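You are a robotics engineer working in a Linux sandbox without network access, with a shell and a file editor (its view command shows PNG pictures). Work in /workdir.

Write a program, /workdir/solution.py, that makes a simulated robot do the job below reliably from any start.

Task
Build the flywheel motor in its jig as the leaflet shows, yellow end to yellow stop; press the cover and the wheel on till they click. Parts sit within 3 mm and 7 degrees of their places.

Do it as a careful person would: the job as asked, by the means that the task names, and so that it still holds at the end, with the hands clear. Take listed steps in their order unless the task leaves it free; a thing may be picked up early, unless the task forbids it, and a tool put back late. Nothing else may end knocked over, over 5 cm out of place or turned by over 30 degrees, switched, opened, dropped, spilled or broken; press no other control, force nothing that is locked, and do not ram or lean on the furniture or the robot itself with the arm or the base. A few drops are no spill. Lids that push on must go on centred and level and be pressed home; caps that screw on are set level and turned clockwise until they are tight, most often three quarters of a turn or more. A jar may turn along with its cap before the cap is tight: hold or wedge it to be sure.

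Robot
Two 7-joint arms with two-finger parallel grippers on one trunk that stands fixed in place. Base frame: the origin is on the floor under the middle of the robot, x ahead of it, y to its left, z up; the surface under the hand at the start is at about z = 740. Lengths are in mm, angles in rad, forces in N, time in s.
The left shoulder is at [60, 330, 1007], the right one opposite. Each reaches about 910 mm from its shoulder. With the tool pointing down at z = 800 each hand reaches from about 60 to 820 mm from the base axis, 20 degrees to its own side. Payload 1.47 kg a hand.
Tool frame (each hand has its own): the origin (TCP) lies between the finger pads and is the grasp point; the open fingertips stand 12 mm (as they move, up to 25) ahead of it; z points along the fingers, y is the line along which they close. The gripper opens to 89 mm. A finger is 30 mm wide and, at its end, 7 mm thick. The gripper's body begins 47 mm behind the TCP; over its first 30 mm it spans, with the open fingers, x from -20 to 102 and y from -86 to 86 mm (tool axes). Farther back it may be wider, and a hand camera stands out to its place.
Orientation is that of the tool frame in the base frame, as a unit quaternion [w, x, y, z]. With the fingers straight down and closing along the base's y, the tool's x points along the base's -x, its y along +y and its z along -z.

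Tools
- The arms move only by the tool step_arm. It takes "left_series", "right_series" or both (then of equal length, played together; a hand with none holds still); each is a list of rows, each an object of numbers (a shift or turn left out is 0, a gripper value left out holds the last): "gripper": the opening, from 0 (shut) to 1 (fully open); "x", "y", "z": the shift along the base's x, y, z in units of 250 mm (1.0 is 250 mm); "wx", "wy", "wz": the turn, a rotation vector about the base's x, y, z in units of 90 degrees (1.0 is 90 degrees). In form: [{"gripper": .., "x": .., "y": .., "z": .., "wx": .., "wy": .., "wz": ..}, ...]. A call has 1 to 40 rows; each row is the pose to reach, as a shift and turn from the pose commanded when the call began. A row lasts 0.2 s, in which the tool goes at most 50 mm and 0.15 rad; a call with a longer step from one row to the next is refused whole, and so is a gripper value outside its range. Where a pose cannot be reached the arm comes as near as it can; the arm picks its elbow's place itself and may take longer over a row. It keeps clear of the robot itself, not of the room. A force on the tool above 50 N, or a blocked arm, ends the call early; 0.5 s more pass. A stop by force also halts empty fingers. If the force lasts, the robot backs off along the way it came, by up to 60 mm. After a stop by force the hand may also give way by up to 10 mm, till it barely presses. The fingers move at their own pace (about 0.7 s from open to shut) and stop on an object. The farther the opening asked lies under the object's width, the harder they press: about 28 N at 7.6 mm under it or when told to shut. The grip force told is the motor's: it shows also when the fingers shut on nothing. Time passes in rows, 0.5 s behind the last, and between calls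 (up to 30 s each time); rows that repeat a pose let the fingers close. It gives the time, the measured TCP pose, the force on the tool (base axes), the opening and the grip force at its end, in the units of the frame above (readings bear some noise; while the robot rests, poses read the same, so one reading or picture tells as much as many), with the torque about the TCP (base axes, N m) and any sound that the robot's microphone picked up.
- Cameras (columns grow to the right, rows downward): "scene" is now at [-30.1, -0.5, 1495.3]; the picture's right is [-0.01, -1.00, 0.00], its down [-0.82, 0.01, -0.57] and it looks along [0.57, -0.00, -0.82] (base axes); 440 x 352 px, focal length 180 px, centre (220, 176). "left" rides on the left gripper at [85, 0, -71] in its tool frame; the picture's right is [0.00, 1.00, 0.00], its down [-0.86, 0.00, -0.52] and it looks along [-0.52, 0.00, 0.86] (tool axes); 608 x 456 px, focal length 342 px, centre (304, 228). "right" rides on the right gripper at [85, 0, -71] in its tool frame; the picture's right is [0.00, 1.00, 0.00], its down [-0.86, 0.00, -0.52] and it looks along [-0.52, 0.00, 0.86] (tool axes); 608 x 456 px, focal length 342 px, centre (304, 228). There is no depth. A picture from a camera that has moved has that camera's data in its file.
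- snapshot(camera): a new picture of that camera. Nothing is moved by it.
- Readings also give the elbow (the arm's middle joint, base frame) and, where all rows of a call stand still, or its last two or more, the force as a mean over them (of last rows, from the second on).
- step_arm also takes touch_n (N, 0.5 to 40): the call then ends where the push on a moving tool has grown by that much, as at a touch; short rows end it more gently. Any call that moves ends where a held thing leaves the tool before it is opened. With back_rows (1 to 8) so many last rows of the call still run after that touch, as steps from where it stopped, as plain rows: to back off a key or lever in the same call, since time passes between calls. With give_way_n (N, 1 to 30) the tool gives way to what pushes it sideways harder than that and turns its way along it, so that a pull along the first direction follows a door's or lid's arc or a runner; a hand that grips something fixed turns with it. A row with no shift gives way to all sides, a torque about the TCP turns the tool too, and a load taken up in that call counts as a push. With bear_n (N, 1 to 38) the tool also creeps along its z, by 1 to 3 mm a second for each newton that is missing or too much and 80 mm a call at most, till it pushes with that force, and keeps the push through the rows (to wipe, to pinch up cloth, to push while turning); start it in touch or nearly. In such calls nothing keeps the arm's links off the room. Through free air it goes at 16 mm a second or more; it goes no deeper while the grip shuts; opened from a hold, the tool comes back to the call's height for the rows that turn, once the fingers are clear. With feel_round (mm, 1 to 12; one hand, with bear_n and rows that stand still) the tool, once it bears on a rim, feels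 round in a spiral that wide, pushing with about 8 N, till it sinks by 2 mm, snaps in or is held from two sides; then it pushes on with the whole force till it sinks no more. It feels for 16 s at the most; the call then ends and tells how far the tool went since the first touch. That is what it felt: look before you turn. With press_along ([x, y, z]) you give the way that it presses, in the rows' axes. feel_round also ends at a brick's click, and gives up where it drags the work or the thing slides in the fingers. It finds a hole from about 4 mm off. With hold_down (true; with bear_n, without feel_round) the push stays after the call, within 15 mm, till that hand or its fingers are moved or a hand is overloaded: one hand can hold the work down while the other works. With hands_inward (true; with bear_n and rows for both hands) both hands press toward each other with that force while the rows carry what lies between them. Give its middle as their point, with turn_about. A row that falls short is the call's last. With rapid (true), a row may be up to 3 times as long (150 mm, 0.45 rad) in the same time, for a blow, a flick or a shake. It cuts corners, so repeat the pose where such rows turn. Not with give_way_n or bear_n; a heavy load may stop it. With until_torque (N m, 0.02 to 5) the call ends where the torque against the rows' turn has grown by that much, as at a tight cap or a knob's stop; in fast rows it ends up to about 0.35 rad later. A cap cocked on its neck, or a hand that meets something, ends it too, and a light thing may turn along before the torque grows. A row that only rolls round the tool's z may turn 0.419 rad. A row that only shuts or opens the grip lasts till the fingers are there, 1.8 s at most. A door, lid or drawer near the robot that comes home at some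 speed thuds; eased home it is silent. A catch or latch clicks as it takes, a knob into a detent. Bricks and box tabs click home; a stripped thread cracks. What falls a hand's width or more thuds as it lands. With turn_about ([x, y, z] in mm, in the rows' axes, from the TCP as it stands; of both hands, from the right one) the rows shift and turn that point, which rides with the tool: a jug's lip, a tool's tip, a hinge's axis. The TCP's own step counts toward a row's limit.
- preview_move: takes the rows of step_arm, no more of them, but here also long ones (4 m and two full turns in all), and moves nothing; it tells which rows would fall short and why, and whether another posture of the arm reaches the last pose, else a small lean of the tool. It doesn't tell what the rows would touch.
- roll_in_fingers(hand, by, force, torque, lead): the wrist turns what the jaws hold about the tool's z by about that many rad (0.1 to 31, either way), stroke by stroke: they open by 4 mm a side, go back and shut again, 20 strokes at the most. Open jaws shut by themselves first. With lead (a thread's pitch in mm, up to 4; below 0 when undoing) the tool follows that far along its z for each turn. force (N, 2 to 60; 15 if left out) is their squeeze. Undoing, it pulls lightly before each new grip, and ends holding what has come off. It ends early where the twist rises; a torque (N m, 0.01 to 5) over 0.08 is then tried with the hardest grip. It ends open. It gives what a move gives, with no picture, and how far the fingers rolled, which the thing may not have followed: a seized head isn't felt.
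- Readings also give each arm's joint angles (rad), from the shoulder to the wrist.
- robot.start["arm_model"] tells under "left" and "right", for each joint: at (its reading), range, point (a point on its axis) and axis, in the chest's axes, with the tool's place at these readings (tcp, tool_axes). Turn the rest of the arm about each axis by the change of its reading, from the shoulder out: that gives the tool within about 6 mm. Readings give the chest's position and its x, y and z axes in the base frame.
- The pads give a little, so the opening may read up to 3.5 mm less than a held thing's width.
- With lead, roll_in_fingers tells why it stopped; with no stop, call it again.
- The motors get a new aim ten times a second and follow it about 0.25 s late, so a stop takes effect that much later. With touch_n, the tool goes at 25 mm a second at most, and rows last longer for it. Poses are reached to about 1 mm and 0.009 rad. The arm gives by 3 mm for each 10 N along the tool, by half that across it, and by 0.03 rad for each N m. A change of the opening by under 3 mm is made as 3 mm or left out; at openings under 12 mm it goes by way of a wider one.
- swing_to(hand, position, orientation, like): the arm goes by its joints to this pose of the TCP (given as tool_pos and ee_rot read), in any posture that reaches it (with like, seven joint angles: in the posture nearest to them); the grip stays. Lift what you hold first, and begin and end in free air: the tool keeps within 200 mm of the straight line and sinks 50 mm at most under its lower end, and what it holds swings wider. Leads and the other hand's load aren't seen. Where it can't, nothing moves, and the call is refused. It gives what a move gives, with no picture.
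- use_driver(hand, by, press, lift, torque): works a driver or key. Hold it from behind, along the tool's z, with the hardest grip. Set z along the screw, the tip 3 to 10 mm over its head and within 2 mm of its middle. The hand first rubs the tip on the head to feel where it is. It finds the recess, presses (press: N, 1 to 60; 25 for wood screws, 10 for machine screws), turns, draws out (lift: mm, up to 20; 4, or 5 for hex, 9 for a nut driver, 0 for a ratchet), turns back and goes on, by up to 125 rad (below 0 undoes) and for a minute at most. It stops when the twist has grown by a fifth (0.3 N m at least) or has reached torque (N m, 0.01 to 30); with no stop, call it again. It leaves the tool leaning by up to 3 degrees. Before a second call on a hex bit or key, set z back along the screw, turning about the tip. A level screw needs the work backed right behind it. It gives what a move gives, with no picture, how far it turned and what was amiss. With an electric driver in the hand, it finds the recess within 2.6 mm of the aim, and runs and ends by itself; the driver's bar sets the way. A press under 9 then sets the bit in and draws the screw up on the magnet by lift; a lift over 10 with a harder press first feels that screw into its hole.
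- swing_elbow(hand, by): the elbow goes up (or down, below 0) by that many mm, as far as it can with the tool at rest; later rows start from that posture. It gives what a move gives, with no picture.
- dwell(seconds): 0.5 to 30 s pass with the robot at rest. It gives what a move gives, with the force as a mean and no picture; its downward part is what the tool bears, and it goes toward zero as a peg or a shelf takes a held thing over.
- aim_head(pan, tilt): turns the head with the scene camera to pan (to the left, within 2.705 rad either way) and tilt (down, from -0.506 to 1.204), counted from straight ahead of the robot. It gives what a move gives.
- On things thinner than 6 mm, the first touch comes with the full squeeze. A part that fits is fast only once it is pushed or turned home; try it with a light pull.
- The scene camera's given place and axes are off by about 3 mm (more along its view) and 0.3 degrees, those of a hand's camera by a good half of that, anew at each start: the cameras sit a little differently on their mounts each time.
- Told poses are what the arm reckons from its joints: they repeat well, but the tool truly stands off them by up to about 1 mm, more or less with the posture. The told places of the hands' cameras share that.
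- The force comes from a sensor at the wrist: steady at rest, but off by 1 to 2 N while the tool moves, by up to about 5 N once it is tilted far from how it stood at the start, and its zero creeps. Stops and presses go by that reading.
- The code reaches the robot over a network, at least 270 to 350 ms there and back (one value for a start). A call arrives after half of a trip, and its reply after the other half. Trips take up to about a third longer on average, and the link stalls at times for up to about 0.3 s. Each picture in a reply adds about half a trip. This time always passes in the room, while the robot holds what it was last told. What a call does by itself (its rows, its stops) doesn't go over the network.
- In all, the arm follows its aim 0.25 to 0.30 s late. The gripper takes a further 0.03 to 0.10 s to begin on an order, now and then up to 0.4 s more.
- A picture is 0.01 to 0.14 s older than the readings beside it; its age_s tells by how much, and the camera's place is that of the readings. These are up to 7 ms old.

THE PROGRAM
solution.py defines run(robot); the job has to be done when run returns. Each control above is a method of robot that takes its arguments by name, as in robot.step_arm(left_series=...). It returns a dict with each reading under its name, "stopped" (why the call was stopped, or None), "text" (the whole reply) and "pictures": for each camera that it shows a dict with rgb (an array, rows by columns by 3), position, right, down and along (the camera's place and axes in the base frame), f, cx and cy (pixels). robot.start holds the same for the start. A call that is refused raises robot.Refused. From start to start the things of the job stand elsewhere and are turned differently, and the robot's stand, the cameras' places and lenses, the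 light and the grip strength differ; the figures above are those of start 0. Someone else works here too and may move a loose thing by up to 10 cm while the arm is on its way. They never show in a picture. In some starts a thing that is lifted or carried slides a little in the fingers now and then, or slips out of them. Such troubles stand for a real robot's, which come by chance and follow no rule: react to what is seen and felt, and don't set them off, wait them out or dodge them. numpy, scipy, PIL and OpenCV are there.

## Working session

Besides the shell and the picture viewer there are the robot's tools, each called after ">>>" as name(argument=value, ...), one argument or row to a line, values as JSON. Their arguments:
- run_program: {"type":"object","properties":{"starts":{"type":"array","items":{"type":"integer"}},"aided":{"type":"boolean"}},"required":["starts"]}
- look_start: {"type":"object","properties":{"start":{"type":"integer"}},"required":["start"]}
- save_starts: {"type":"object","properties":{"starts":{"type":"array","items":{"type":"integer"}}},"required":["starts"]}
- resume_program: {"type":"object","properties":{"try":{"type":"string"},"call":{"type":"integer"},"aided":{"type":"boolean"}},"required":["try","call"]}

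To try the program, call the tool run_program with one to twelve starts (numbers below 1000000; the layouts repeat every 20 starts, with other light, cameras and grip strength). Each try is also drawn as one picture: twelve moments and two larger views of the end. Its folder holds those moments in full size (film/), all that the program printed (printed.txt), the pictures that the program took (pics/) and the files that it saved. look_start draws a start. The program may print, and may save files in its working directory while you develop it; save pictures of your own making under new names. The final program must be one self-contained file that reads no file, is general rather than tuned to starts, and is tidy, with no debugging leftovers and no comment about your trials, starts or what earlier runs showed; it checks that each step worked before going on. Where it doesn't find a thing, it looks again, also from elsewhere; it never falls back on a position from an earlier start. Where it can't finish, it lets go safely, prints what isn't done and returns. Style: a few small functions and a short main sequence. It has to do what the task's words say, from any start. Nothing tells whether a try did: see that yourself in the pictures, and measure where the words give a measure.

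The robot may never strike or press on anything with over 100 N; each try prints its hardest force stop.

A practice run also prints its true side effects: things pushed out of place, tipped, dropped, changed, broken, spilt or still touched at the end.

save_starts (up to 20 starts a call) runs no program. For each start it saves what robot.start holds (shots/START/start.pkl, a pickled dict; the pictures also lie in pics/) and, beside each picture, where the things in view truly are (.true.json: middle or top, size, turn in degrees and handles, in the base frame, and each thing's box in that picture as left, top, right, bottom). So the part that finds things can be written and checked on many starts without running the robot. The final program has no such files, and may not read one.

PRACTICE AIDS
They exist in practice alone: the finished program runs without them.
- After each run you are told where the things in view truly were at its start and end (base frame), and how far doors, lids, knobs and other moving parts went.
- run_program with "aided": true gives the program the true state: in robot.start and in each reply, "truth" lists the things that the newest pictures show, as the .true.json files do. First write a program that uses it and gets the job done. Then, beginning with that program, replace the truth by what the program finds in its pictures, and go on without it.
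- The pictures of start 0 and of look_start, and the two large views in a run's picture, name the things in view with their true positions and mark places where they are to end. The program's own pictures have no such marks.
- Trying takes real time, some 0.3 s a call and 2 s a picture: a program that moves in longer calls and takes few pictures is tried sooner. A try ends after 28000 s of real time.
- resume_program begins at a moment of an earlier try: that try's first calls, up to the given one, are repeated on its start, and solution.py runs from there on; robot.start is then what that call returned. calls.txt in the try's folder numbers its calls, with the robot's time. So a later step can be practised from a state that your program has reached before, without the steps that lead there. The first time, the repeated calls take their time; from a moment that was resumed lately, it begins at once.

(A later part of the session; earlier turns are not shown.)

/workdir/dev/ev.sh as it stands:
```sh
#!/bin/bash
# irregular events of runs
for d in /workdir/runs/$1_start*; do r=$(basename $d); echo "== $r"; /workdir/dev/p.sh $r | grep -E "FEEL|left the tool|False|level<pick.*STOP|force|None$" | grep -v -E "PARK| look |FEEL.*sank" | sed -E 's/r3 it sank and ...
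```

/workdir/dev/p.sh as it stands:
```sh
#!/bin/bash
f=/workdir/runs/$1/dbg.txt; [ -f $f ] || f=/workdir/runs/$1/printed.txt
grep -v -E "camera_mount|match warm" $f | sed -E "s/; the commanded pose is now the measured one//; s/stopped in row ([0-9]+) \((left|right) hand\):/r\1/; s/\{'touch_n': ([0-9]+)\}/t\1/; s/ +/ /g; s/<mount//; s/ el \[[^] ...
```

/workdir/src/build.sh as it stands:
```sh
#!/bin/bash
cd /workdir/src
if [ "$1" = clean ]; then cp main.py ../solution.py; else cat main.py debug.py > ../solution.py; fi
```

```bash
cd /workdir; dev/p.sh 029_start180 | sed -n '/^ *843 /,/^ *1000 /p' | cut -c1-220 | head -90
```

```text
 843 r collar:carry<insert<insert to [549.2 44.6 831.4] yaw -89.8 err [-66. 0.2 0.5] F [0.1, 0.1, 0.3] op 0.0/23 STOP the held thing left the tool (forced) 
 insert collar False
 lay_down collar False
 845 r collar:level<travel<inspect to [483.2 44.8 850. ] yaw -89.8 err [-0.4 -0.6 -0.5] F [0.3, 0.3, 0.2] op 0.0/23 
 847 r collar:travel<inspect<locate to [483.2 44.8 850. ] yaw -39.8 err [-0.5 0.2 -0.5] F [0.3, 0.1, 0.3] op 88.7/0 
 look 100 collar:inspect<locate TRUE [384 73 746] foot 738 yaw -47 tilt 90
 851 r collar:inspect<locate to [483. 44.9 849.8] yaw -89.8 err [ 0.1 0. -0.3] F [0.1, 0.2, 0.2] op 88.7/0 
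 look 101 collar:inspect<locate TRUE [384 73 746] foot 738 yaw -47 tilt 90
 measure collar None
 853 r collar:travel<search<locate to [ 505.2 66.7 1000. ] yaw -90.0 err [ 0.2 -0.5 0.1] F [0.4, 0.3, 0.4] op 88.7/0 
 look 102 collar:search<locate TRUE [384 73 746] foot 738 yaw -47 tilt 90
 856 r collar:travel<search<locate to [ 405.2 66.7 1000. ] yaw -90.0 err [-0.2 -0.4 -0.4] F [0.2, 0.4, 0.3] op 88.7/0 
 look 103 collar:search<locate TRUE [384 73 746] foot 738 yaw -47 tilt 90
 858 r collar:level<park<search to [405.1 66.6 999.8] yaw -90.0 err [-0. -0.3 -0.2] F [0.3, 0.4, 0.2] op 88.7/0 
 861 r collar:park<search<locate to [ 420 -300 1180] yaw -45.0 err [ 0.2 -0.1 -0.3] F [0.4, 0.4, 0.4] op 88.7/0 
 863 PARK right [ 420.2 -300.2 1179.9] -44.9 [ 1.1 -0.5 -0.7 1.7 -0.3 1.8 -2. ] None
 search collar [383.2 73.8 740. -90. ]
 867 r collar:travel<inspect<locate to [383.2 73.8 850. ] yaw -40.0 err [-0.3 0.4 -0.2] F [0.4, -0.1, 0.2] op 88.7/0 
 868 r collar:travel<inspect<locate to [383.2 73.8 810. ] yaw -40.0 err [-0.2 -0.3 0.3] F [0.4, 0.1, 0.2] op 88.7/0 
 look 104 collar:inspect<locate TRUE [384 73 746] foot 738 yaw -47 tilt 90
 872 r collar:inspect<locate to [383.1 73.7 810.1] yaw -90.0 err [-0.4 0.2 0.4] F [0.5, 0.2, 0.4] op 88.7/0 
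 look 105 collar:inspect<locate TRUE [384 73 746] foot 738 yaw -47 tilt 90
 measure collar [378.58 82.38 752.78 -90. ]
 874 r collar:straddle<pick to [378.6 82.4 810.1] yaw -90.0 err [-0.2 0.6 0.2] F [0.2, 0.1, 0.5] op 25.5/0 
 878 r collar:level<straddle<pick to [378.6 82.4 782. ] yaw -90.0 err [-0.4 0.6 -0.3] F [0.3, 0.3, 0.5] op 25.5/0 t5 
 880 r collar:grip<pick to [378.6 82.4 782. ] yaw -90.0 err [-0.3 0.6 -0.2] F [0.4, 0.3, 0.5] op 0.0/23 
 pick collar None
 881 r collar:level<travel<inspect to [378.6 82.4 850. ] yaw -90.0 err [ 0. -0.1 -0.1] F [0.3, 0.1, 0.4] op 0.0/22 
 884 r collar:travel<inspect<locate to [378.3 83. 850. ] yaw -40.0 err [-0.2 0.2 0.2] F [0.4, 0.3, 0.2] op 88.7/0 
 look 106 collar:inspect<locate TRUE [384 73 746] foot 738 yaw -47 tilt 90
 887 r collar:inspect<locate to [378.2 83.1 850.1] yaw -90.0 err [-0.2 0.3 0.1] F [0.2, 0.3, 0.4] op 88.7/0 
 look 107 collar:inspect<locate TRUE [384 73 746] foot 738 yaw -47 tilt 90
 measure collar [377.93 83.16 757.59 -90. ]
 891 r collar:travel<inspect<locate to [377.9 83.2 850. ] yaw -40.0 err [-0. 0. -0.3] F [0.2, 0.2, 0.4] op 88.7/0 
 893 r collar:travel<inspect<locate to [377.9 83.2 827.6] yaw -40.0 err [ 0.2 -0.1 -0.1] F [0.3, 0.2, 0.4] op 88.7/0 
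 look 108 collar:inspect<locate TRUE [384 73 746] foot 738 yaw -47 tilt 90
 896 r collar:inspect<locate to [378. 83.1 827.6] yaw -90.0 err [-0.2 0.2 0. ] F [0.2, 0.3, 0.5] op 88.7/0 
 look 109 collar:inspect<locate TRUE [384 73 746] foot 738 yaw -47 tilt 90
 measure collar [382.59 68.29 738.15 -90. ]
 898 r collar:level<travel<inspect to [378. 83.1 850. ] yaw -90.0 err [-0.1 0.1 -0.2] F [0.2, 0.2, 0.2] op 88.7/0 
 902 r collar:travel<inspect<locate to [382.6 68.3 850. ] yaw 5.0 err [ 0. 0.4 -0.7] F [0.2, 0.5, 0.3] op 88.7/0 
 904 r collar:travel<inspect<locate to [382.6 68.3 808.1] yaw 5.0 err [-0.4 0.4 -0.3] F [0.3, 0.3, 0.3] op 88.7/0 
 look 110 collar:inspect<locate TRUE [384 73 746] foot 738 yaw -47 tilt 90
 908 r collar:inspect<locate to [382.4 68.5 808. ] yaw -45.0 err [0.2 0. 0.2] F [0.5, 0.2, 0.4] op 88.7/0 
 look 111 collar:inspect<locate TRUE [384 73 746] foot 738 yaw -47 tilt 90
 measure collar [377.81 73.43 749.63 -90. ]
 911 r collar:straddle<pick to [377.8 73.4 808. ] yaw -90.0 err [0.1 0.4 0.6] F [0.2, 0.4, 0.3] op 25.5/0 
 914 r collar:level<straddle<pick to [377.8 73.4 778.8] yaw -90.0 err [-0.1 0.1 -0. ] F [0.2, 0.3, 0.5] op 25.5/0 t5 
 916 r collar:grip<pick to [377.8 73.4 778.8] yaw -90.0 err [-0.1 0.1 0.1] F [0.2, 0.5, 0.4] op 0.0/23 
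 pick collar None
 918 r collar:level<travel<inspect to [377.8 73.4 850. ] yaw -90.0 err [ 0.4 -0.2 0.2] F [0.2, 0.2, 0.2] op 0.0/23 
 920 r collar:travel<inspect<locate to [377.7 73.5 850. ] yaw -40.0 err [-0.2 -0.1 -0.1] F [0.3, 0.3, 0.6] op 88.7/0 
 look 112 collar:inspect<locate TRUE [384 73 746] foot 738 yaw -47 tilt 90
 924 r collar:inspect<locate to [377.6 73.5 850. ] yaw -90.0 err [0.2 0.3 0.4] F [0.3, 0.4, 0.4] op 88.7/0 
 look 113 collar:inspect<locate TRUE [384 73 746] foot 738 yaw -47 tilt 90
 measure collar [378.19 81.99 757.36 -90. ]
 927 r collar:travel<inspect<locate to [378.2 82. 850. ] yaw -40.0 err [0.6 0.3 0. ] F [0.4, 0.4, 0.5] op 88.7/0 
 929 r collar:travel<inspect<locate to [378.2 82. 827.4] yaw -40.0 err [ 0.2 0.3 -0.1] F [0.4, 0.3, 0.5] op 88.7/0 
 look 114 collar:inspect<locate TRUE [384 73 746] foot 738 yaw -47 tilt 90
 932 r collar:inspect<locate to [378.3 82.1 827.3] yaw -90.0 err [-0.2 0.1 -0. ] F [0.4, 0.3, 0.5] op 88.7/0 
 look 115 collar:inspect<locate TRUE [384 73 746] foot 738 yaw -47 tilt 90
 measure collar [378.38 73.54 742.95 -90. ]
 934 r collar:straddle<pick to [378.4 73.5 827.3] yaw -90.0 err [-0.4 0.2 -0.2] F [0.4, 0.5, 0.4] op 25.5/0 
 939 r collar:level<straddle<pick to [378.4 73.5 772.2] yaw -90.0 err [0.2 0.2 0.1] F [0.6, 0.4, 0.6] op 25.5/0 t5 
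 941 r collar:grip<pick to [378.4 73.5 772.2] yaw -89.8 err [0.7 0.6 3. ] F [0.7, 0.0, 1.7] op 0.0/21 STOP r1 the force on the tool passed its limit at 50 N (the readings are from after the stop) ['stops so far: 1, the h
 pick collar None
 942 r collar:level<travel<inspect to [379.1 74.1 850. ] yaw -89.8 err [ 0.1 -0.1 0.1] F [0.4, 0.4, 0.4] op 0.0/23 ['stops so far: 1, the hardest at 50 N']
 945 r collar:travel<inspect<locate to [379.1 74.1 850. ] yaw -39.8 err [ 0. -0.4 -0.5] F [0.5, 0.4, 0.5] op 88.7/0 ['stops so far: 1, the hardest at 50 N']
 look 116 collar:inspect<locate TRUE [382 75 746] foot 738 yaw -46 tilt 90
 948 r collar:inspect<locate to [379.1 73.9 849.8] yaw -89.8 err [0. 0.3 0.2] F [0.4, 0.3, 0.4] op 88.7/0 ['stops so far: 1, the hardest at 50 N']
 look 117 collar:inspect<locate TRUE [382 75 746] foot 738 yaw -46 tilt 90
 measure collar [380.48 78.8 753.23 -90. ]
 952 r collar:travel<inspect<locate to [380.5 78.8 850. ] yaw -40.0 err [ 0.1 0.5 -0.4] F [0.5, 0.3, 0.6] op 88.7/0 ['stops so far: 1, the hardest at 50 N']
 954 r collar:travel<inspect<locate to [380.5 78.8 823.2] yaw -40.0 err [ 0.3 0. -0.1] F [0.4, 0.4, 0.6] op 88.7/0 ['stops so far: 1, the hardest at 50 N']
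 look 118 collar:inspect<locate TRUE [382 75 746] foot 738 yaw -46 tilt 90
 957 r collar:inspect<locate to [380.6 78.8 823.2] yaw -90.0 err [-0.2 0.3 -0.1] F [0.5, 0.3, 0.6] op 88.7/0 ['stops so far: 1, the hardest at 50 N']
 look 119 collar:inspect<locate TRUE [382 75 746] foot 738 yaw -46 tilt 90
 measure collar [376.93 84.38 754.51 -90. ]
 959 r collar:straddle<pick to [376.9 84.4 823.2] yaw -90.0 err [-0.2 -0.2 0.2] F [0.3, 0.4, 0.7] op 25.5/0 ['stops so far: 1, the hardest at 50 N']
 963 r collar:level<straddle<pick to [376.9 84.4 783.7] yaw -90.0 err [ 0.3 0.2 -0.2] F [0.3, 0.4, 0.8] op 25.5/0 t5 ['stops so far: 1, the hardest at 50 N']
 965 r collar:grip<pick to [376.9 84.4 783.7] yaw -90.0 err [ 0.3 0.2 -0.1] F [0.4, 0.4, 0.7] op 0.0/23 ['stops so far: 1, the hardest at 50 N']
 pick collar None
 966 r collar:level<travel<inspect to [376.9 84.4 850. ] yaw -90.0 err [ 0.1 0. -0.1] F [0.3, 0.2, 0.5] op 0.0/23 ['stops so far: 1, the hardest at 50 N']
 969 r collar:travel<inspect<locate to [377.2 84.6 850. ] yaw -40.0 err [-0.3 0.5 0.2] F [0.3, 0.3, 0.6] op 88.7/0 ['stops so far: 1, the hardest at 50 N']
 look 120 collar:inspect<locate TRUE [382 75 746] foot 738 yaw -46 tilt 90
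 972 r collar:inspect<locate to [377.1 84.8 850.1] yaw -90.0 err [ 0.2 0.5 -0.4] F [0.4, 0.4, 0.5] op 88.7/0 ['stops so far: 1, the hardest at 50 N']
 look 121 collar:inspect<locate TRUE [382 75 746] foot 738 yaw -46 tilt 90
 measure collar [376.38 85.14 757.73 -90. ]
 976 r collar:travel<inspect<locate to [376.4 85.1 850. ] yaw -40.0 err [0.4 0.3 0.5] F [0.2, 0.3, 0.5] op 88.7/0 ['stops so far: 1, the hardest at 50 N']
 978 r collar:travel<inspect<locate to [376.4 85.1 827.7] yaw -40.0 err [ 0.3 -0.1 -0.1] F [0.3, 0.5, 0.4] op 88.7/0 ['stops so far: 1, the hardest at 50 N']
```

```bash
cd /workdir; src/build.sh; tail -5 solution.py
```

```text
for _n in ('measure', 'fit_boxes', 'right_way_round', 'search', 'pick', 'caught', 'insert', 'lay_down', 'press'): _wrap(_n)
_run0 = run
def run(robot):
    try: _run0(robot)
    finally: pickle.dump(LOG, open('log.pkl', 'wb'))
```

>>> run_program(
  starts=[200,201,202,203,204,205,206,207,208,209,210,211],
  aided=true,
)

```text
start 200: the program ran to its end; ended at 78 s after 50 calls; force stops 0; side effects: none; picture: runs/030_start200/film.png
truly, at the start (base frame, mm): motor case middle [421.0, -2.0, 755.0], turned -55.0 degrees; flywheel middle [491.0, -183.0, 751.0], turned -59.0 degrees; double gear middle [525.0, -233.0, 750.0], turned -19.0 degrees; double gear middle [435.0, -220.0, 750.0], turned 21.0 degrees; drive gear middle [553.0, -286.0, 757.0], turned 61.0 degrees; collar middle [462.0, -268.0, 750.0], turned -59.0 degrees; motor cover middle [534.0, 201.0, 756.0], turned 123.0 degrees; road wheel middle [494.0, -317.0, 751.0], turned -59.0 degrees; gear tray middle [495.0, -251.0, 748.0], turned -59.0 degrees
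truly, at the end (base frame, mm): motor case middle [400.0, -90.0, 755.0], turned -57.0 degrees; flywheel middle [491.0, -183.0, 751.0], turned -59.0 degrees; double gear middle [525.0, -233.0, 750.0], turned -19.0 degrees; double gear middle [435.0, -220.0, 750.0], turned 21.0 degrees; drive gear middle [553.0, -286.0, 757.0], turned 61.0 degrees; collar middle [462.0, -268.0, 750.0], turned -59.0 degrees; motor cover middle [534.0, 201.0, 756.0], turned 123.0 degrees; road wheel middle [494.0, -317.0, 751.0], turned -59.0 degrees; gear tray middle [495.0, -251.0, 748.0], turned -59.0 degrees
Stopped: the case is not to be found. Not mounted: case, flywheel, first gear, second gear, drive gear, collar, cover, wheel

start 201: the program ran to its end; ended at 500 s after 237 calls; force stops 0; side effects: none; picture: runs/030_start201/film.png
truly, at the start (base frame, mm): motor case middle [573.0, 144.0, 755.0], turned 103.0 degrees; flywheel middle [584.0, -246.0, 751.0], turned -94.0 degrees; double gear middle [581.0, -306.0, 750.0], turned -54.0 degrees; double gear middle [516.0, -243.0, 750.0], turned -14.0 degrees; drive gear middle [573.0, -366.0, 757.0], turned 26.0 degrees; collar middle [511.0, -298.0, 750.0], turned -94.0 degrees; motor cover middle [540.0, 279.0, 756.0], turned 8.0 degrees; road wheel middle [507.0, -356.0, 751.0], turned -94.0 degrees; gear tray middle [546.0, -303.0, 748.0], turned -94.0 degrees
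truly, at the end (base frame, mm): motor case middle [550.0, -40.0, 765.0], turned -90.0 degrees; flywheel middle [550.0, -6.0, 761.0], turned -95.0 degrees; double gear middle [554.0, -29.0, 767.0], turned -55.0 degrees; double gear middle [549.0, -51.0, 772.0], turned -15.0 degrees; motor cover middle [550.0, -40.0, 769.0], turned -90.0 degrees; road wheel middle [551.0, -74.0, 794.0], turned -94.0 degrees

start 202: the program ran to its end; ended at 529 s after 250 calls; force stops 0; side effects: none; picture: runs/030_start202/film.png
truly, at the start (base frame, mm): motor case middle [579.0, 129.0, 755.0], turned 26.0 degrees; flywheel middle [440.0, -279.0, 751.0], turned -71.0 degrees; double gear middle [461.0, -335.0, 750.0], turned -31.0 degrees; double gear middle [376.0, -303.0, 750.0], turned 9.0 degrees; drive gear middle [477.0, -393.0, 757.0], turned 49.0 degrees; collar middle [393.0, -355.0, 750.0], turned -71.0 degrees; motor cover middle [400.0, 77.0, 756.0], turned -21.0 degrees; road wheel middle [413.0, -411.0, 751.0], turned -71.0 degrees; gear tray middle [428.0, -346.0, 748.0], turned -71.0 degrees; leaflet middle [761.0, -206.0, 873.0], turned -104.0 degrees
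truly, at the end (base frame, mm): motor case middle [500.0, -90.0, 765.0], turned -90.0 degrees; flywheel middle [500.0, -56.0, 761.0], turned -71.0 degrees; double gear middle [503.0, -79.0, 767.0], turned -31.0 degrees; double gear middle [499.0, -101.0, 772.0], turned 14.0 degrees; motor cover middle [500.0, -90.0, 769.0], turned -90.0 degrees; road wheel middle [501.0, -124.0, 794.0], turned -72.0 degrees; gear tray middle [428.0, -346.0, 748.0], turned -71.0 degrees

start 203: the program ran to its end; ended at 589 s after 272 calls; force stops 0; side effects: none; picture: runs/030_start203/film.png
truly, at the start (base frame, mm): motor case middle [540.0, 305.0, 755.0], turned 156.0 degrees; flywheel middle [606.0, -159.0, 751.0], turned -109.0 degrees; double gear middle [589.0, -217.0, 750.0], turned -69.0 degrees; double gear middle [541.0, -139.0, 750.0], turned -29.0 degrees; drive gear middle [567.0, -273.0, 757.0], turned 11.0 degrees; collar middle [523.0, -191.0, 750.0], turned -109.0 degrees; motor cover middle [513.0, 154.0, 756.0], turned 64.0 degrees; road wheel middle [505.0, -247.0, 751.0], turned -109.0 degrees; gear tray middle [556.0, -206.0, 748.0], turned -109.0 degrees
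truly, at the end (base frame, mm): motor case middle [600.0, 10.0, 765.0], turned -90.0 degrees; flywheel middle [600.0, 44.0, 761.0], turned -109.0 degrees; double gear middle [603.0, 21.0, 767.0], turned -68.0 degrees; double gear middle [599.0, -1.0, 772.0], turned -28.0 degrees; drive gear middle [600.0, -24.0, 784.0], turned 11.0 degrees; motor cover middle [600.0, 10.0, 769.0], turned -90.0 degrees; road wheel middle [600.0, -24.0, 794.0], turned -109.0 degrees

start 204: the program ran to its end; ended at 550 s after 277 calls; force stops 0; side effects: none; picture: runs/030_start204/film.png
truly, at the start (base frame, mm): motor case middle [594.0, 216.0, 755.0], turned -1.0 degrees; flywheel middle [672.0, -216.0, 751.0], turned -125.0 degrees; double gear middle [639.0, -266.0, 750.0], turned -85.0 degrees; double gear middle [615.0, -178.0, 750.0], turned -45.0 degrees; drive gear middle [602.0, -313.0, 757.0], turned -5.0 degrees; collar middle [583.0, -223.0, 750.0], turned -125.0 degrees; motor cover middle [475.0, 318.0, 756.0], turned -151.0 degrees; road wheel middle [549.0, -271.0, 751.0], turned -125.0 degrees; gear tray middle [610.0, -246.0, 748.0], turned -125.0 degrees
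truly, at the end (base frame, mm): motor case middle [601.0, 10.0, 765.0], turned -90.0 degrees; double gear middle [599.0, -1.0, 772.0], turned -85.0 degrees; double gear middle [604.0, 21.0, 767.0], turned -45.0 degrees; drive gear middle [600.0, -24.0, 784.0], turned -7.0 degrees; motor cover middle [601.0, 10.0, 769.0], turned -90.0 degrees; road wheel middle [600.0, -24.0, 794.0], turned -128.0 degrees

start 205: the program ran to its end; ended at 520 s after 238 calls; force stops 0; side effects: none; picture: runs/030_start205/film.png
truly, at the start (base frame, mm): motor case middle [584.0, 415.0, 755.0], turned -34.0 degrees; flywheel middle [598.0, -64.0, 751.0], turned -95.0 degrees; double gear middle [594.0, -124.0, 750.0], turned -55.0 degrees; double gear middle [530.0, -59.0, 750.0], turned -15.0 degrees; drive gear middle [586.0, -183.0, 757.0], turned 25.0 degrees; collar middle [524.0, -114.0, 750.0], turned -95.0 degrees; motor cover middle [429.0, 248.0, 756.0], turned 143.0 degrees; road wheel middle [519.0, -173.0, 751.0], turned -95.0 degrees; gear tray middle [559.0, -120.0, 748.0], turned -95.0 degrees; leaflet middle [811.0, 99.0, 873.0], turned -99.0 degrees
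truly, at the end (base frame, mm): motor case middle [551.0, 110.0, 765.0], turned -90.0 degrees; motor cover middle [551.0, 110.0, 769.0], turned -90.0 degrees; road wheel middle [551.0, 75.0, 794.0], turned -95.0 degrees

start 206: the program ran to its end; ended at 593 s after 288 calls; force stops 0; side effects: none; picture: runs/030_start206/film.png
truly, at the start (base frame, mm): motor case middle [556.0, 304.0, 755.0], turned 171.0 degrees; flywheel middle [549.0, -180.0, 751.0], turned -87.0 degrees; double gear middle [554.0, -240.0, 750.0], turned -47.0 degrees; double gear middle [481.0, -185.0, 750.0], turned -7.0 degrees; drive gear middle [555.0, -300.0, 757.0], turned 33.0 degrees; collar middle [483.0, -240.0, 750.0], turned -87.0 degrees; motor cover middle [407.0, 92.0, 756.0], turned 116.0 degrees; road wheel middle [488.0, -299.0, 751.0], turned -87.0 degrees; gear tray middle [519.0, -241.0, 748.0], turned -87.0 degrees; leaflet middle [793.0, 37.0, 873.0], turned -80.0 degrees
truly, at the end (base frame, mm): motor case middle [551.0, 60.0, 765.0], turned -90.0 degrees; flywheel middle [550.0, 94.0, 761.0], turned -87.0 degrees; double gear middle [554.0, 71.0, 767.0], turned -55.0 degrees; double gear middle [549.0, 49.0, 772.0], turned -7.0 degrees; motor cover middle [551.0, 60.0, 769.0], turned -90.0 degrees; road wheel middle [551.0, 25.0, 794.0], turned -79.0 degrees

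start 207: the program ran to its end; ended at 495 s after 236 calls; force stops 0; side effects: none; picture: runs/030_start207/film.png
truly, at the start (base frame, mm): motor case middle [572.0, 229.0, 755.0], turned 103.0 degrees; flywheel middle [555.0, -205.0, 751.0], turned -98.0 degrees; double gear middle [549.0, -264.0, 750.0], turned -58.0 degrees; double gear middle [487.0, -197.0, 750.0], turned -18.0 degrees; drive gear middle [538.0, -323.0, 757.0], turned 22.0 degrees; collar middle [479.0, -252.0, 750.0], turned -98.0 degrees; motor cover middle [359.0, 198.0, 756.0], turned 109.0 degrees; road wheel middle [472.0, -310.0, 751.0], turned -98.0 degrees; gear tray middle [514.0, -259.0, 748.0], turned -98.0 degrees; leaflet middle [773.0, 11.0, 873.0], turned -99.0 degrees
truly, at the end (base frame, mm): motor case middle [500.0, 10.0, 765.0], turned -90.0 degrees; motor cover middle [500.0, 10.0, 769.0], turned -90.0 degrees; road wheel middle [501.0, -24.0, 794.0], turned -98.0 degrees; gear tray middle [514.0, -260.0, 748.0], turned -98.0 degrees

start 208: the program ran to its end; ended at 534 s after 248 calls; force stops 0; side effects: none; picture: runs/030_start208/film.png
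truly, at the start (base frame, mm): motor case middle [567.0, 331.0, 755.0], turned 102.0 degrees; flywheel middle [572.0, -117.0, 751.0], turned -69.0 degrees; double gear middle [596.0, -172.0, 750.0], turned -29.0 degrees; double gear middle [510.0, -144.0, 750.0], turned 11.0 degrees; drive gear middle [615.0, -230.0, 757.0], turned 51.0 degrees; collar middle [529.0, -195.0, 750.0], turned -69.0 degrees; motor cover middle [464.0, 40.0, 756.0], turned 164.0 degrees; road wheel middle [551.0, -250.0, 751.0], turned -69.0 degrees; gear tray middle [563.0, -185.0, 748.0], turned -69.0 degrees
truly, at the end (base frame, mm): motor case middle [601.0, 60.0, 765.0], turned -90.0 degrees; flywheel middle [600.0, 93.0, 761.0], turned -69.0 degrees; double gear middle [599.0, 47.0, 772.0], turned -28.0 degrees; double gear middle [604.0, 70.0, 767.0], turned 12.0 degrees; drive gear middle [601.0, 25.0, 784.0], turned 53.0 degrees; collar middle [600.0, 93.0, 775.0], turned -68.0 degrees; motor cover middle [601.0, 60.0, 769.0], turned -90.0 degrees; road wheel middle [601.0, 25.0, 794.0], turned -69.0 degrees

start 209: the program ran to its end; ended at 583 s after 272 calls; force stops 0; side effects: none; picture: runs/030_start209/film.png
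truly, at the start (base frame, mm): motor case middle [598.0, 153.0, 755.0], turned 41.0 degrees; flywheel middle [524.0, -254.0, 751.0], turned -106.0 degrees; double gear middle [510.0, -312.0, 750.0], turned -66.0 degrees; double gear middle [459.0, -237.0, 750.0], turned -26.0 degrees; drive gear middle [490.0, -369.0, 757.0], turned 14.0 degrees; motor cover middle [427.0, 34.0, 756.0], turned 77.0 degrees; road wheel middle [427.0, -346.0, 751.0], turned -106.0 degrees; blue cub middle [519.0, -750.0, 762.0], turned -90.0 degrees; yellow cub middle [519.0, -800.0, 762.0], turned -76.0 degrees; cub tray middle [520.0, -800.0, 748.0], turned -90.0 degrees; leaflet middle [855.0, -15.0, 873.0], turned -94.0 degrees; gear tray middle [476.0, -302.0, 748.0], turned -106.0 degrees
truly, at the end (base frame, mm): motor case middle [550.0, -90.0, 765.0], turned -90.0 degrees; flywheel middle [551.0, -56.0, 761.0], turned -108.0 degrees; double gear middle [553.0, -79.0, 767.0], turned -67.0 degrees; double gear middle [549.0, -101.0, 772.0], turned -26.0 degrees; collar middle [551.0, -56.0, 775.0], turned -107.0 degrees; motor cover middle [550.0, -90.0, 769.0], turned -90.0 degrees; road wheel middle [551.0, -124.0, 794.0], turned -93.0 degrees; gear tray middle [476.0, -302.0, 748.0], turned -106.0 degrees

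start 210: the program ran to its end; ended at 527 s after 243 calls; force stops 0; side effects: none; picture: runs/030_start210/film.png
truly, at the start (base frame, mm): motor case middle [563.0, 328.0, 755.0], turned 109.0 degrees; flywheel middle [607.0, -217.0, 751.0], turned -105.0 degrees; double gear middle [593.0, -275.0, 750.0], turned -65.0 degrees; double gear middle [541.0, -201.0, 750.0], turned -25.0 degrees; drive gear middle [574.0, -332.0, 757.0], turned 15.0 degrees; collar middle [525.0, -254.0, 750.0], turned -105.0 degrees; motor cover middle [429.0, 1.0, 756.0], turned 64.0 degrees; road wheel middle [510.0, -311.0, 751.0], turned -105.0 degrees; gear tray middle [559.0, -266.0, 748.0], turned -105.0 degrees
truly, at the end (base frame, mm): motor case middle [550.0, 10.0, 765.0], turned -90.0 degrees; flywheel middle [550.0, 44.0, 761.0], turned -107.0 degrees; double gear middle [549.0, -2.0, 772.0], turned -66.0 degrees; drive gear middle [551.0, -25.0, 784.0], turned 18.0 degrees; collar middle [550.0, 44.0, 775.0], turned -107.0 degrees; motor cover middle [550.0, 10.0, 769.0], turned -90.0 degrees; road wheel middle [551.0, -25.0, 794.0], turned -106.0 degrees

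start 211: the program ran to its end; ended at 553 s after 253 calls; force stops 0; side effects: none; picture: runs/030_start211/film.png
truly, at the start (base frame, mm): motor case middle [452.0, 329.0, 755.0], turned 6.0 degrees; flywheel middle [555.0, -182.0, 751.0], turned -112.0 degrees; double gear middle [534.0, -238.0, 750.0], turned -72.0 degrees; double gear middle [492.0, -157.0, 750.0], turned -32.0 degrees; drive gear middle [509.0, -292.0, 757.0], turned 8.0 degrees; collar middle [470.0, -208.0, 750.0], turned -112.0 degrees; motor cover middle [430.0, 165.0, 756.0], turned 156.0 degrees; road wheel middle [448.0, -263.0, 751.0], turned -112.0 degrees; gear tray middle [502.0, -224.0, 748.0], turned -112.0 degrees; leaflet middle [808.0, 10.0, 873.0], turned -74.0 degrees
truly, at the end (base frame, mm): motor case middle [550.0, 10.0, 765.0], turned -90.0 degrees; drive gear middle [551.0, -24.0, 784.0], turned 9.0 degrees; motor cover middle [550.0, 10.0, 769.0], turned -90.0 degrees; road wheel middle [551.0, -24.0, 794.0], turned -113.0 degrees; gear tray middle [502.0, -224.0, 748.0], turned -113.0 degrees
```

```bash
cd /workdir; dev/p.sh 030_start200 | cut -c1-220
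```

```text
 1 l :level<park to [ 434.5 159.2 1017.9] yaw -0.1 err [0. 0.1 0. ] F [0.0, 0.0, -0.1] op 88.9/0 
 4 l :park to [ 420 300 1180] yaw 45.0 err [-0.9 0. 0.1] F [-0.1, 0.0, -0.1] op 88.9/0 
 5 PARK left [ 420.1 299.6 1180. ] 45.1 [ 0.5 -0.3 -0.3 1.8 -0.1 1.7 -2.2] None
 7 r :level<park to [ 397.2 -237.2 1046.5] yaw -0.1 err [0. 0. 0.] F [0.2, 0.1, -0.2] op 88.9/0 
 9 r :park to [ 420 -300 1180] yaw -45.0 err [0.3 0.7 0.6] F [0.0, 0.0, -0.1] op 88.9/0 
 10 PARK right [ 420.4 -300.3 1180.3] -44.8 [ 1.1 -0.5 -0.7 1.7 -0.3 1.8 -2. ] None
 18 l :travel<survey<find_jig to [556.7 -2.7 850. ] yaw 90.0 err [ 0.3 -0.2 -0.3] F [-0.3, -0.1, -0.7] op 88.9/0 
 look 0 :survey<find_jig None
 fit_boxes jig [548.98 9.23 740. 89.91] 0.96
 right_way_round jig [548.98 9.23 740. 269.91]
 20 l case:travel<survey to [549. -2.8 850. ] yaw 89.9 err [0.1 0.6 0.3] F [-0.2, -0.1, -0.1] op 88.9/0 
 look 1 case:survey TRUE [421 -2 755] foot 740 yaw -55 tilt 0
 fit_boxes jig [548.8 9.31 740. 269.96] 0.98
 23 l case:travel<search<locate to [ 579. 159.2 1000. ] yaw 90.0 err [-0.3 0.3 0.6] F [-0.2, 0.1, -0.2] op 88.9/0 
 look 2 case:search<locate TRUE [421 -2 755] foot 740 yaw -55 tilt 0
 25 l case:travel<search<locate to [ 479. 159.2 1000. ] yaw 90.0 err [ 0.1 -0. 0.2] F [0.0, 0.3, 0.3] op 88.9/0 
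 look 3 case:search<locate TRUE [421 -2 755] foot 740 yaw -55 tilt 0
 28 l case:travel<search<locate to [ 539. 49.2 1040. ] yaw 90.0 err [-0.3 -0.1 -0.3] F [-0.1, 0.1, -0.1] op 88.9/0 
 look 4 case:search<locate TRUE [421 -2 755] foot 740 yaw -55 tilt 0
 31 l case:travel<search<locate to [ 439. 49.2 1040. ] yaw 90.0 err [ 0.1 0.6 -0.3] F [0.0, 0.1, 0.1] op 88.9/0 
 look 5 case:search<locate TRUE [421 -2 755] foot 740 yaw -55 tilt 0
 33 l case:level<park<search to [ 439. 49.5 1039.9] yaw 90.0 err [ 0.2 0.2 -0.2] F [0.1, -0.1, -0.2] op 88.9/0 
 36 l case:park<search<locate to [ 420 300 1180] yaw 45.0 err [-0.3 0.5 0.4] F [-0.5, -0.1, -0.2] op 88.9/0 
 37 PARK left [ 419.7 300.4 1180. ] 45.0 [ 0.5 -0.3 -0.3 1.7 -0.1 1.7 -2.2] None
 search case [417.68 4.63 740. 125. ]
 40 l case:travel<inspect<locate to [417.7 4.6 850. ] yaw 75.0 err [ 0. -0.3 0.1] F [-0.3, -0.1, -0.2] op 88.9/0 
 42 l case:travel<inspect<locate to [417.7 4.6 810. ] yaw 75.0 err [ 0. -0.2 -0.2] F [-0.2, 0.1, 0.1] op 88.9/0 
 look 6 case:inspect<locate TRUE [400 -90 755] foot 740 yaw -57 tilt 0
 45 l case:inspect<locate to [417.7 4.5 809.9] yaw 125.0 err [ 0.5 -0.5 0.1] F [-0.4, 0.3, -0.1] op 88.9/0 
 look 7 case:inspect<locate TRUE [400 -90 755] foot 740 yaw -57 tilt 0
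 measure case None
 47 l case:level<travel<search to [417.7 4.5 850. ] yaw 125.0 err [ 0.3 -0.1 0.4] F [0.0, -0.2, -0.3] op 88.9/0 
 50 l case:travel<search<locate to [ 579. 159.2 1000. ] yaw 90.0 err [ 0.1 -0.1 -0.1] F [-0.3, 0.1, -0.4] op 88.9/0 
 look 8 case:search<locate TRUE [400 -90 755] foot 740 yaw -57 tilt 0
 52 l case:travel<search<locate to [ 479. 159.2 1000. ] yaw 90.0 err [ 0.3 -0. 0. ] F [0.0, 0.4, 0.2] op 88.9/0 
 look 9 case:search<locate TRUE [400 -90 755] foot 740 yaw -57 tilt 0
 55 l case:travel<search<locate to [ 539. 49.2 1040. ] yaw 90.0 err [ 0.3 -0.3 0.3] F [-0.6, 0.2, -0.3] op 88.9/0 
 look 10 case:search<locate TRUE [400 -90 755] foot 740 yaw -57 tilt 0
 58 l case:travel<search<locate to [ 439. 49.2 1040. ] yaw 90.0 err [0. 0.3 0.2] F [-0.2, 0.1, 0.1] op 88.9/0 
 look 11 case:search<locate TRUE [400 -90 755] foot 740 yaw -57 tilt 0
 61 l case:travel<search<locate to [ 579. 269.2 1040. ] yaw 90.0 err [ 0.2 -0. 0.2] F [-0.1, -0.2, 0.3] op 88.9/0 
 look 12 case:search<locate TRUE [400 -90 755] foot 740 yaw -57 tilt 0
 64 l case:travel<search<locate to [ 479. 269.2 1040. ] yaw 90.0 err [ 0. -0.1 -0.2] F [-0.1, 0.0, 0.1] op 88.9/0 
 look 13 case:search<locate TRUE [400 -90 755] foot 740 yaw -57 tilt 0
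 67 l case:travel<search<locate to [ 479. 149.2 1060. ] yaw 90.0 err [ 0.1 -0.3 0. ] F [-0.2, 0.3, -0.1] op 88.9/0 
 look 14 case:search<locate TRUE [400 -90 755] foot 740 yaw -57 tilt 0
 70 l case:travel<search<locate to [ 379. 149.2 1060. ] yaw 90.0 err [ 0. -0. -0.6] F [-0.1, 0.4, 0.1] op 88.9/0 
 look 15 case:search<locate TRUE [400 -90 755] foot 740 yaw -57 tilt 0
 74 l :level<park to [ 379. 149.2 1059.8] yaw 90.1 err [ 0.2 -0. -0.4] F [-0.2, 0.3, 0.2] op 88.9/0 
 76 l :park to [ 420 300 1180] yaw 45.0 err [-0.1 0.5 0.7] F [-0.2, 0.0, -0.3] op 88.9/0 
 78 PARK left [ 419.8 300.2 1180. ] 45.0 [ 0.5 -0.3 -0.3 1.7 -0.1 1.7 -2.2] None
```

View /workdir/runs/030_start200/film.png

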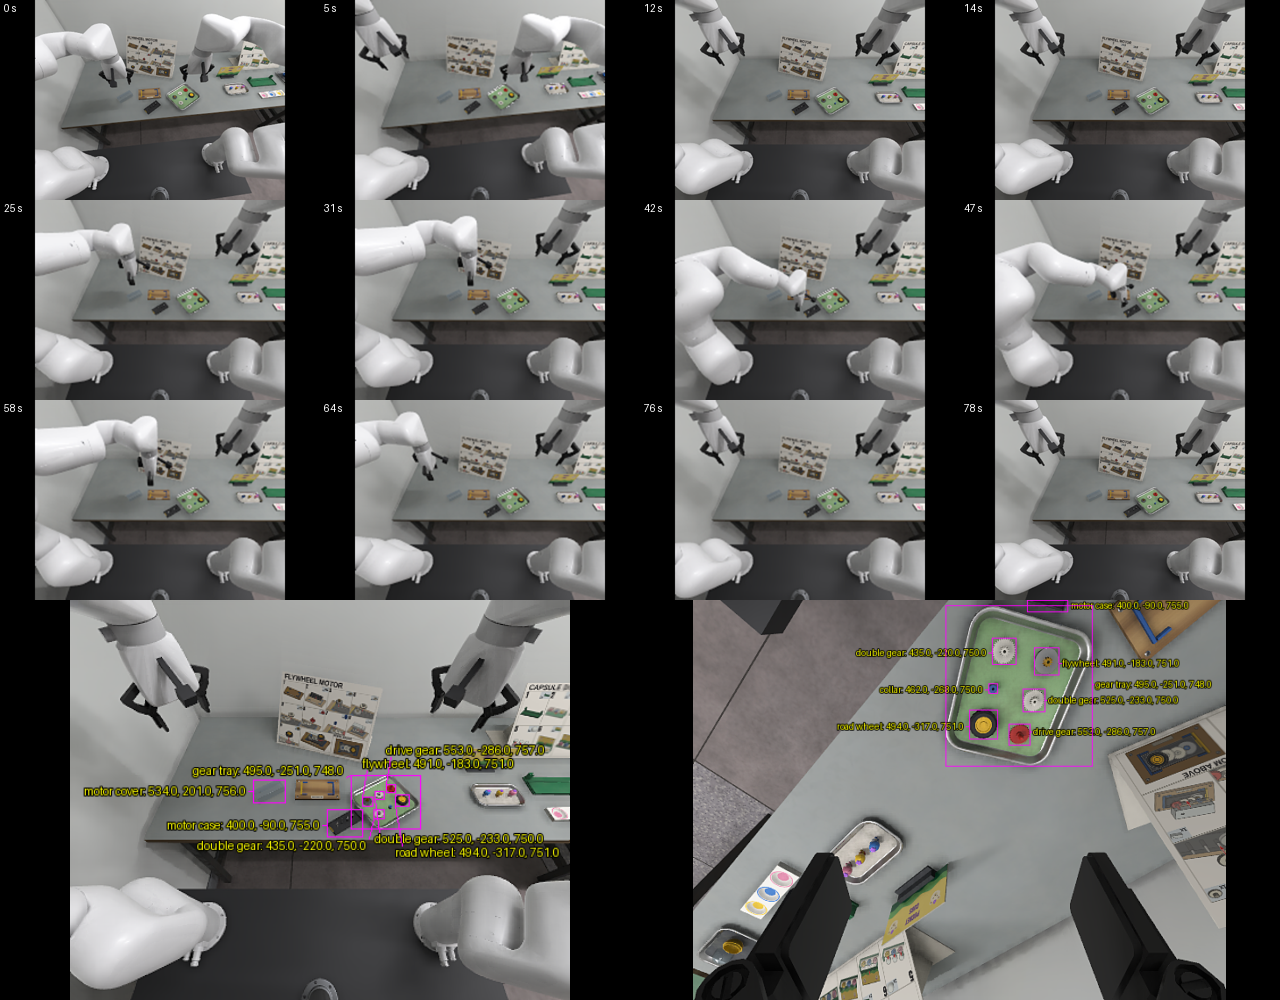

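```bash
cd /workdir; dev/ev.sh 030
```

```text
== 030_start200
 measure case None
== 030_start201
== 030_start202
 measure case None
 272 FEEL at [ 500.1 -102.2 797.2] [-1.5, 2.1, -0.3] 10.8 [: [1.2, -1.6, 0.1]']
== 030_start203
 385 l cover:carry<insert to [501. 138.7 805.1] yaw 99.7 err [ 9.1 12.2 -0.4] op 7.6/4 STOP r5 the held thing left the tool 
 insert cover False
 lay_down cover False
== 030_start204
 105 r flywheel:level<carry<insert to [ 671.9 -216.7 812. ] yaw -90.0 err [-0.3 -0.9 0.6] op 0.0/23 STOP r5 the held thing left the tool 
 insert flywheel False
 lay_down flywheel False
== 030_start205
== 030_start206
 56 l case:carry<insert to [448. 59.7 803.9] yaw 269.8 err [-0.2 -0.7 -0.4] op 20.0/2 STOP r8 the held thing left the tool 
 insert case False
 lay_down case False
== 030_start207
== 030_start208
 85 FEEL at [600.3 61. 777.4] [-2.5, -6.6, 2.5] 54.0 [: [-0.2, 0.8, -0.4]']
== 030_start209
 pick wheel None
== 030_start210
== 030_start211
 measure case None
 279 FEEL at [548.4 -3.1 795.9] [0.4, 7.4, 2.1] 10.8 [: [-1.0, -2.2, 0.1]']
```

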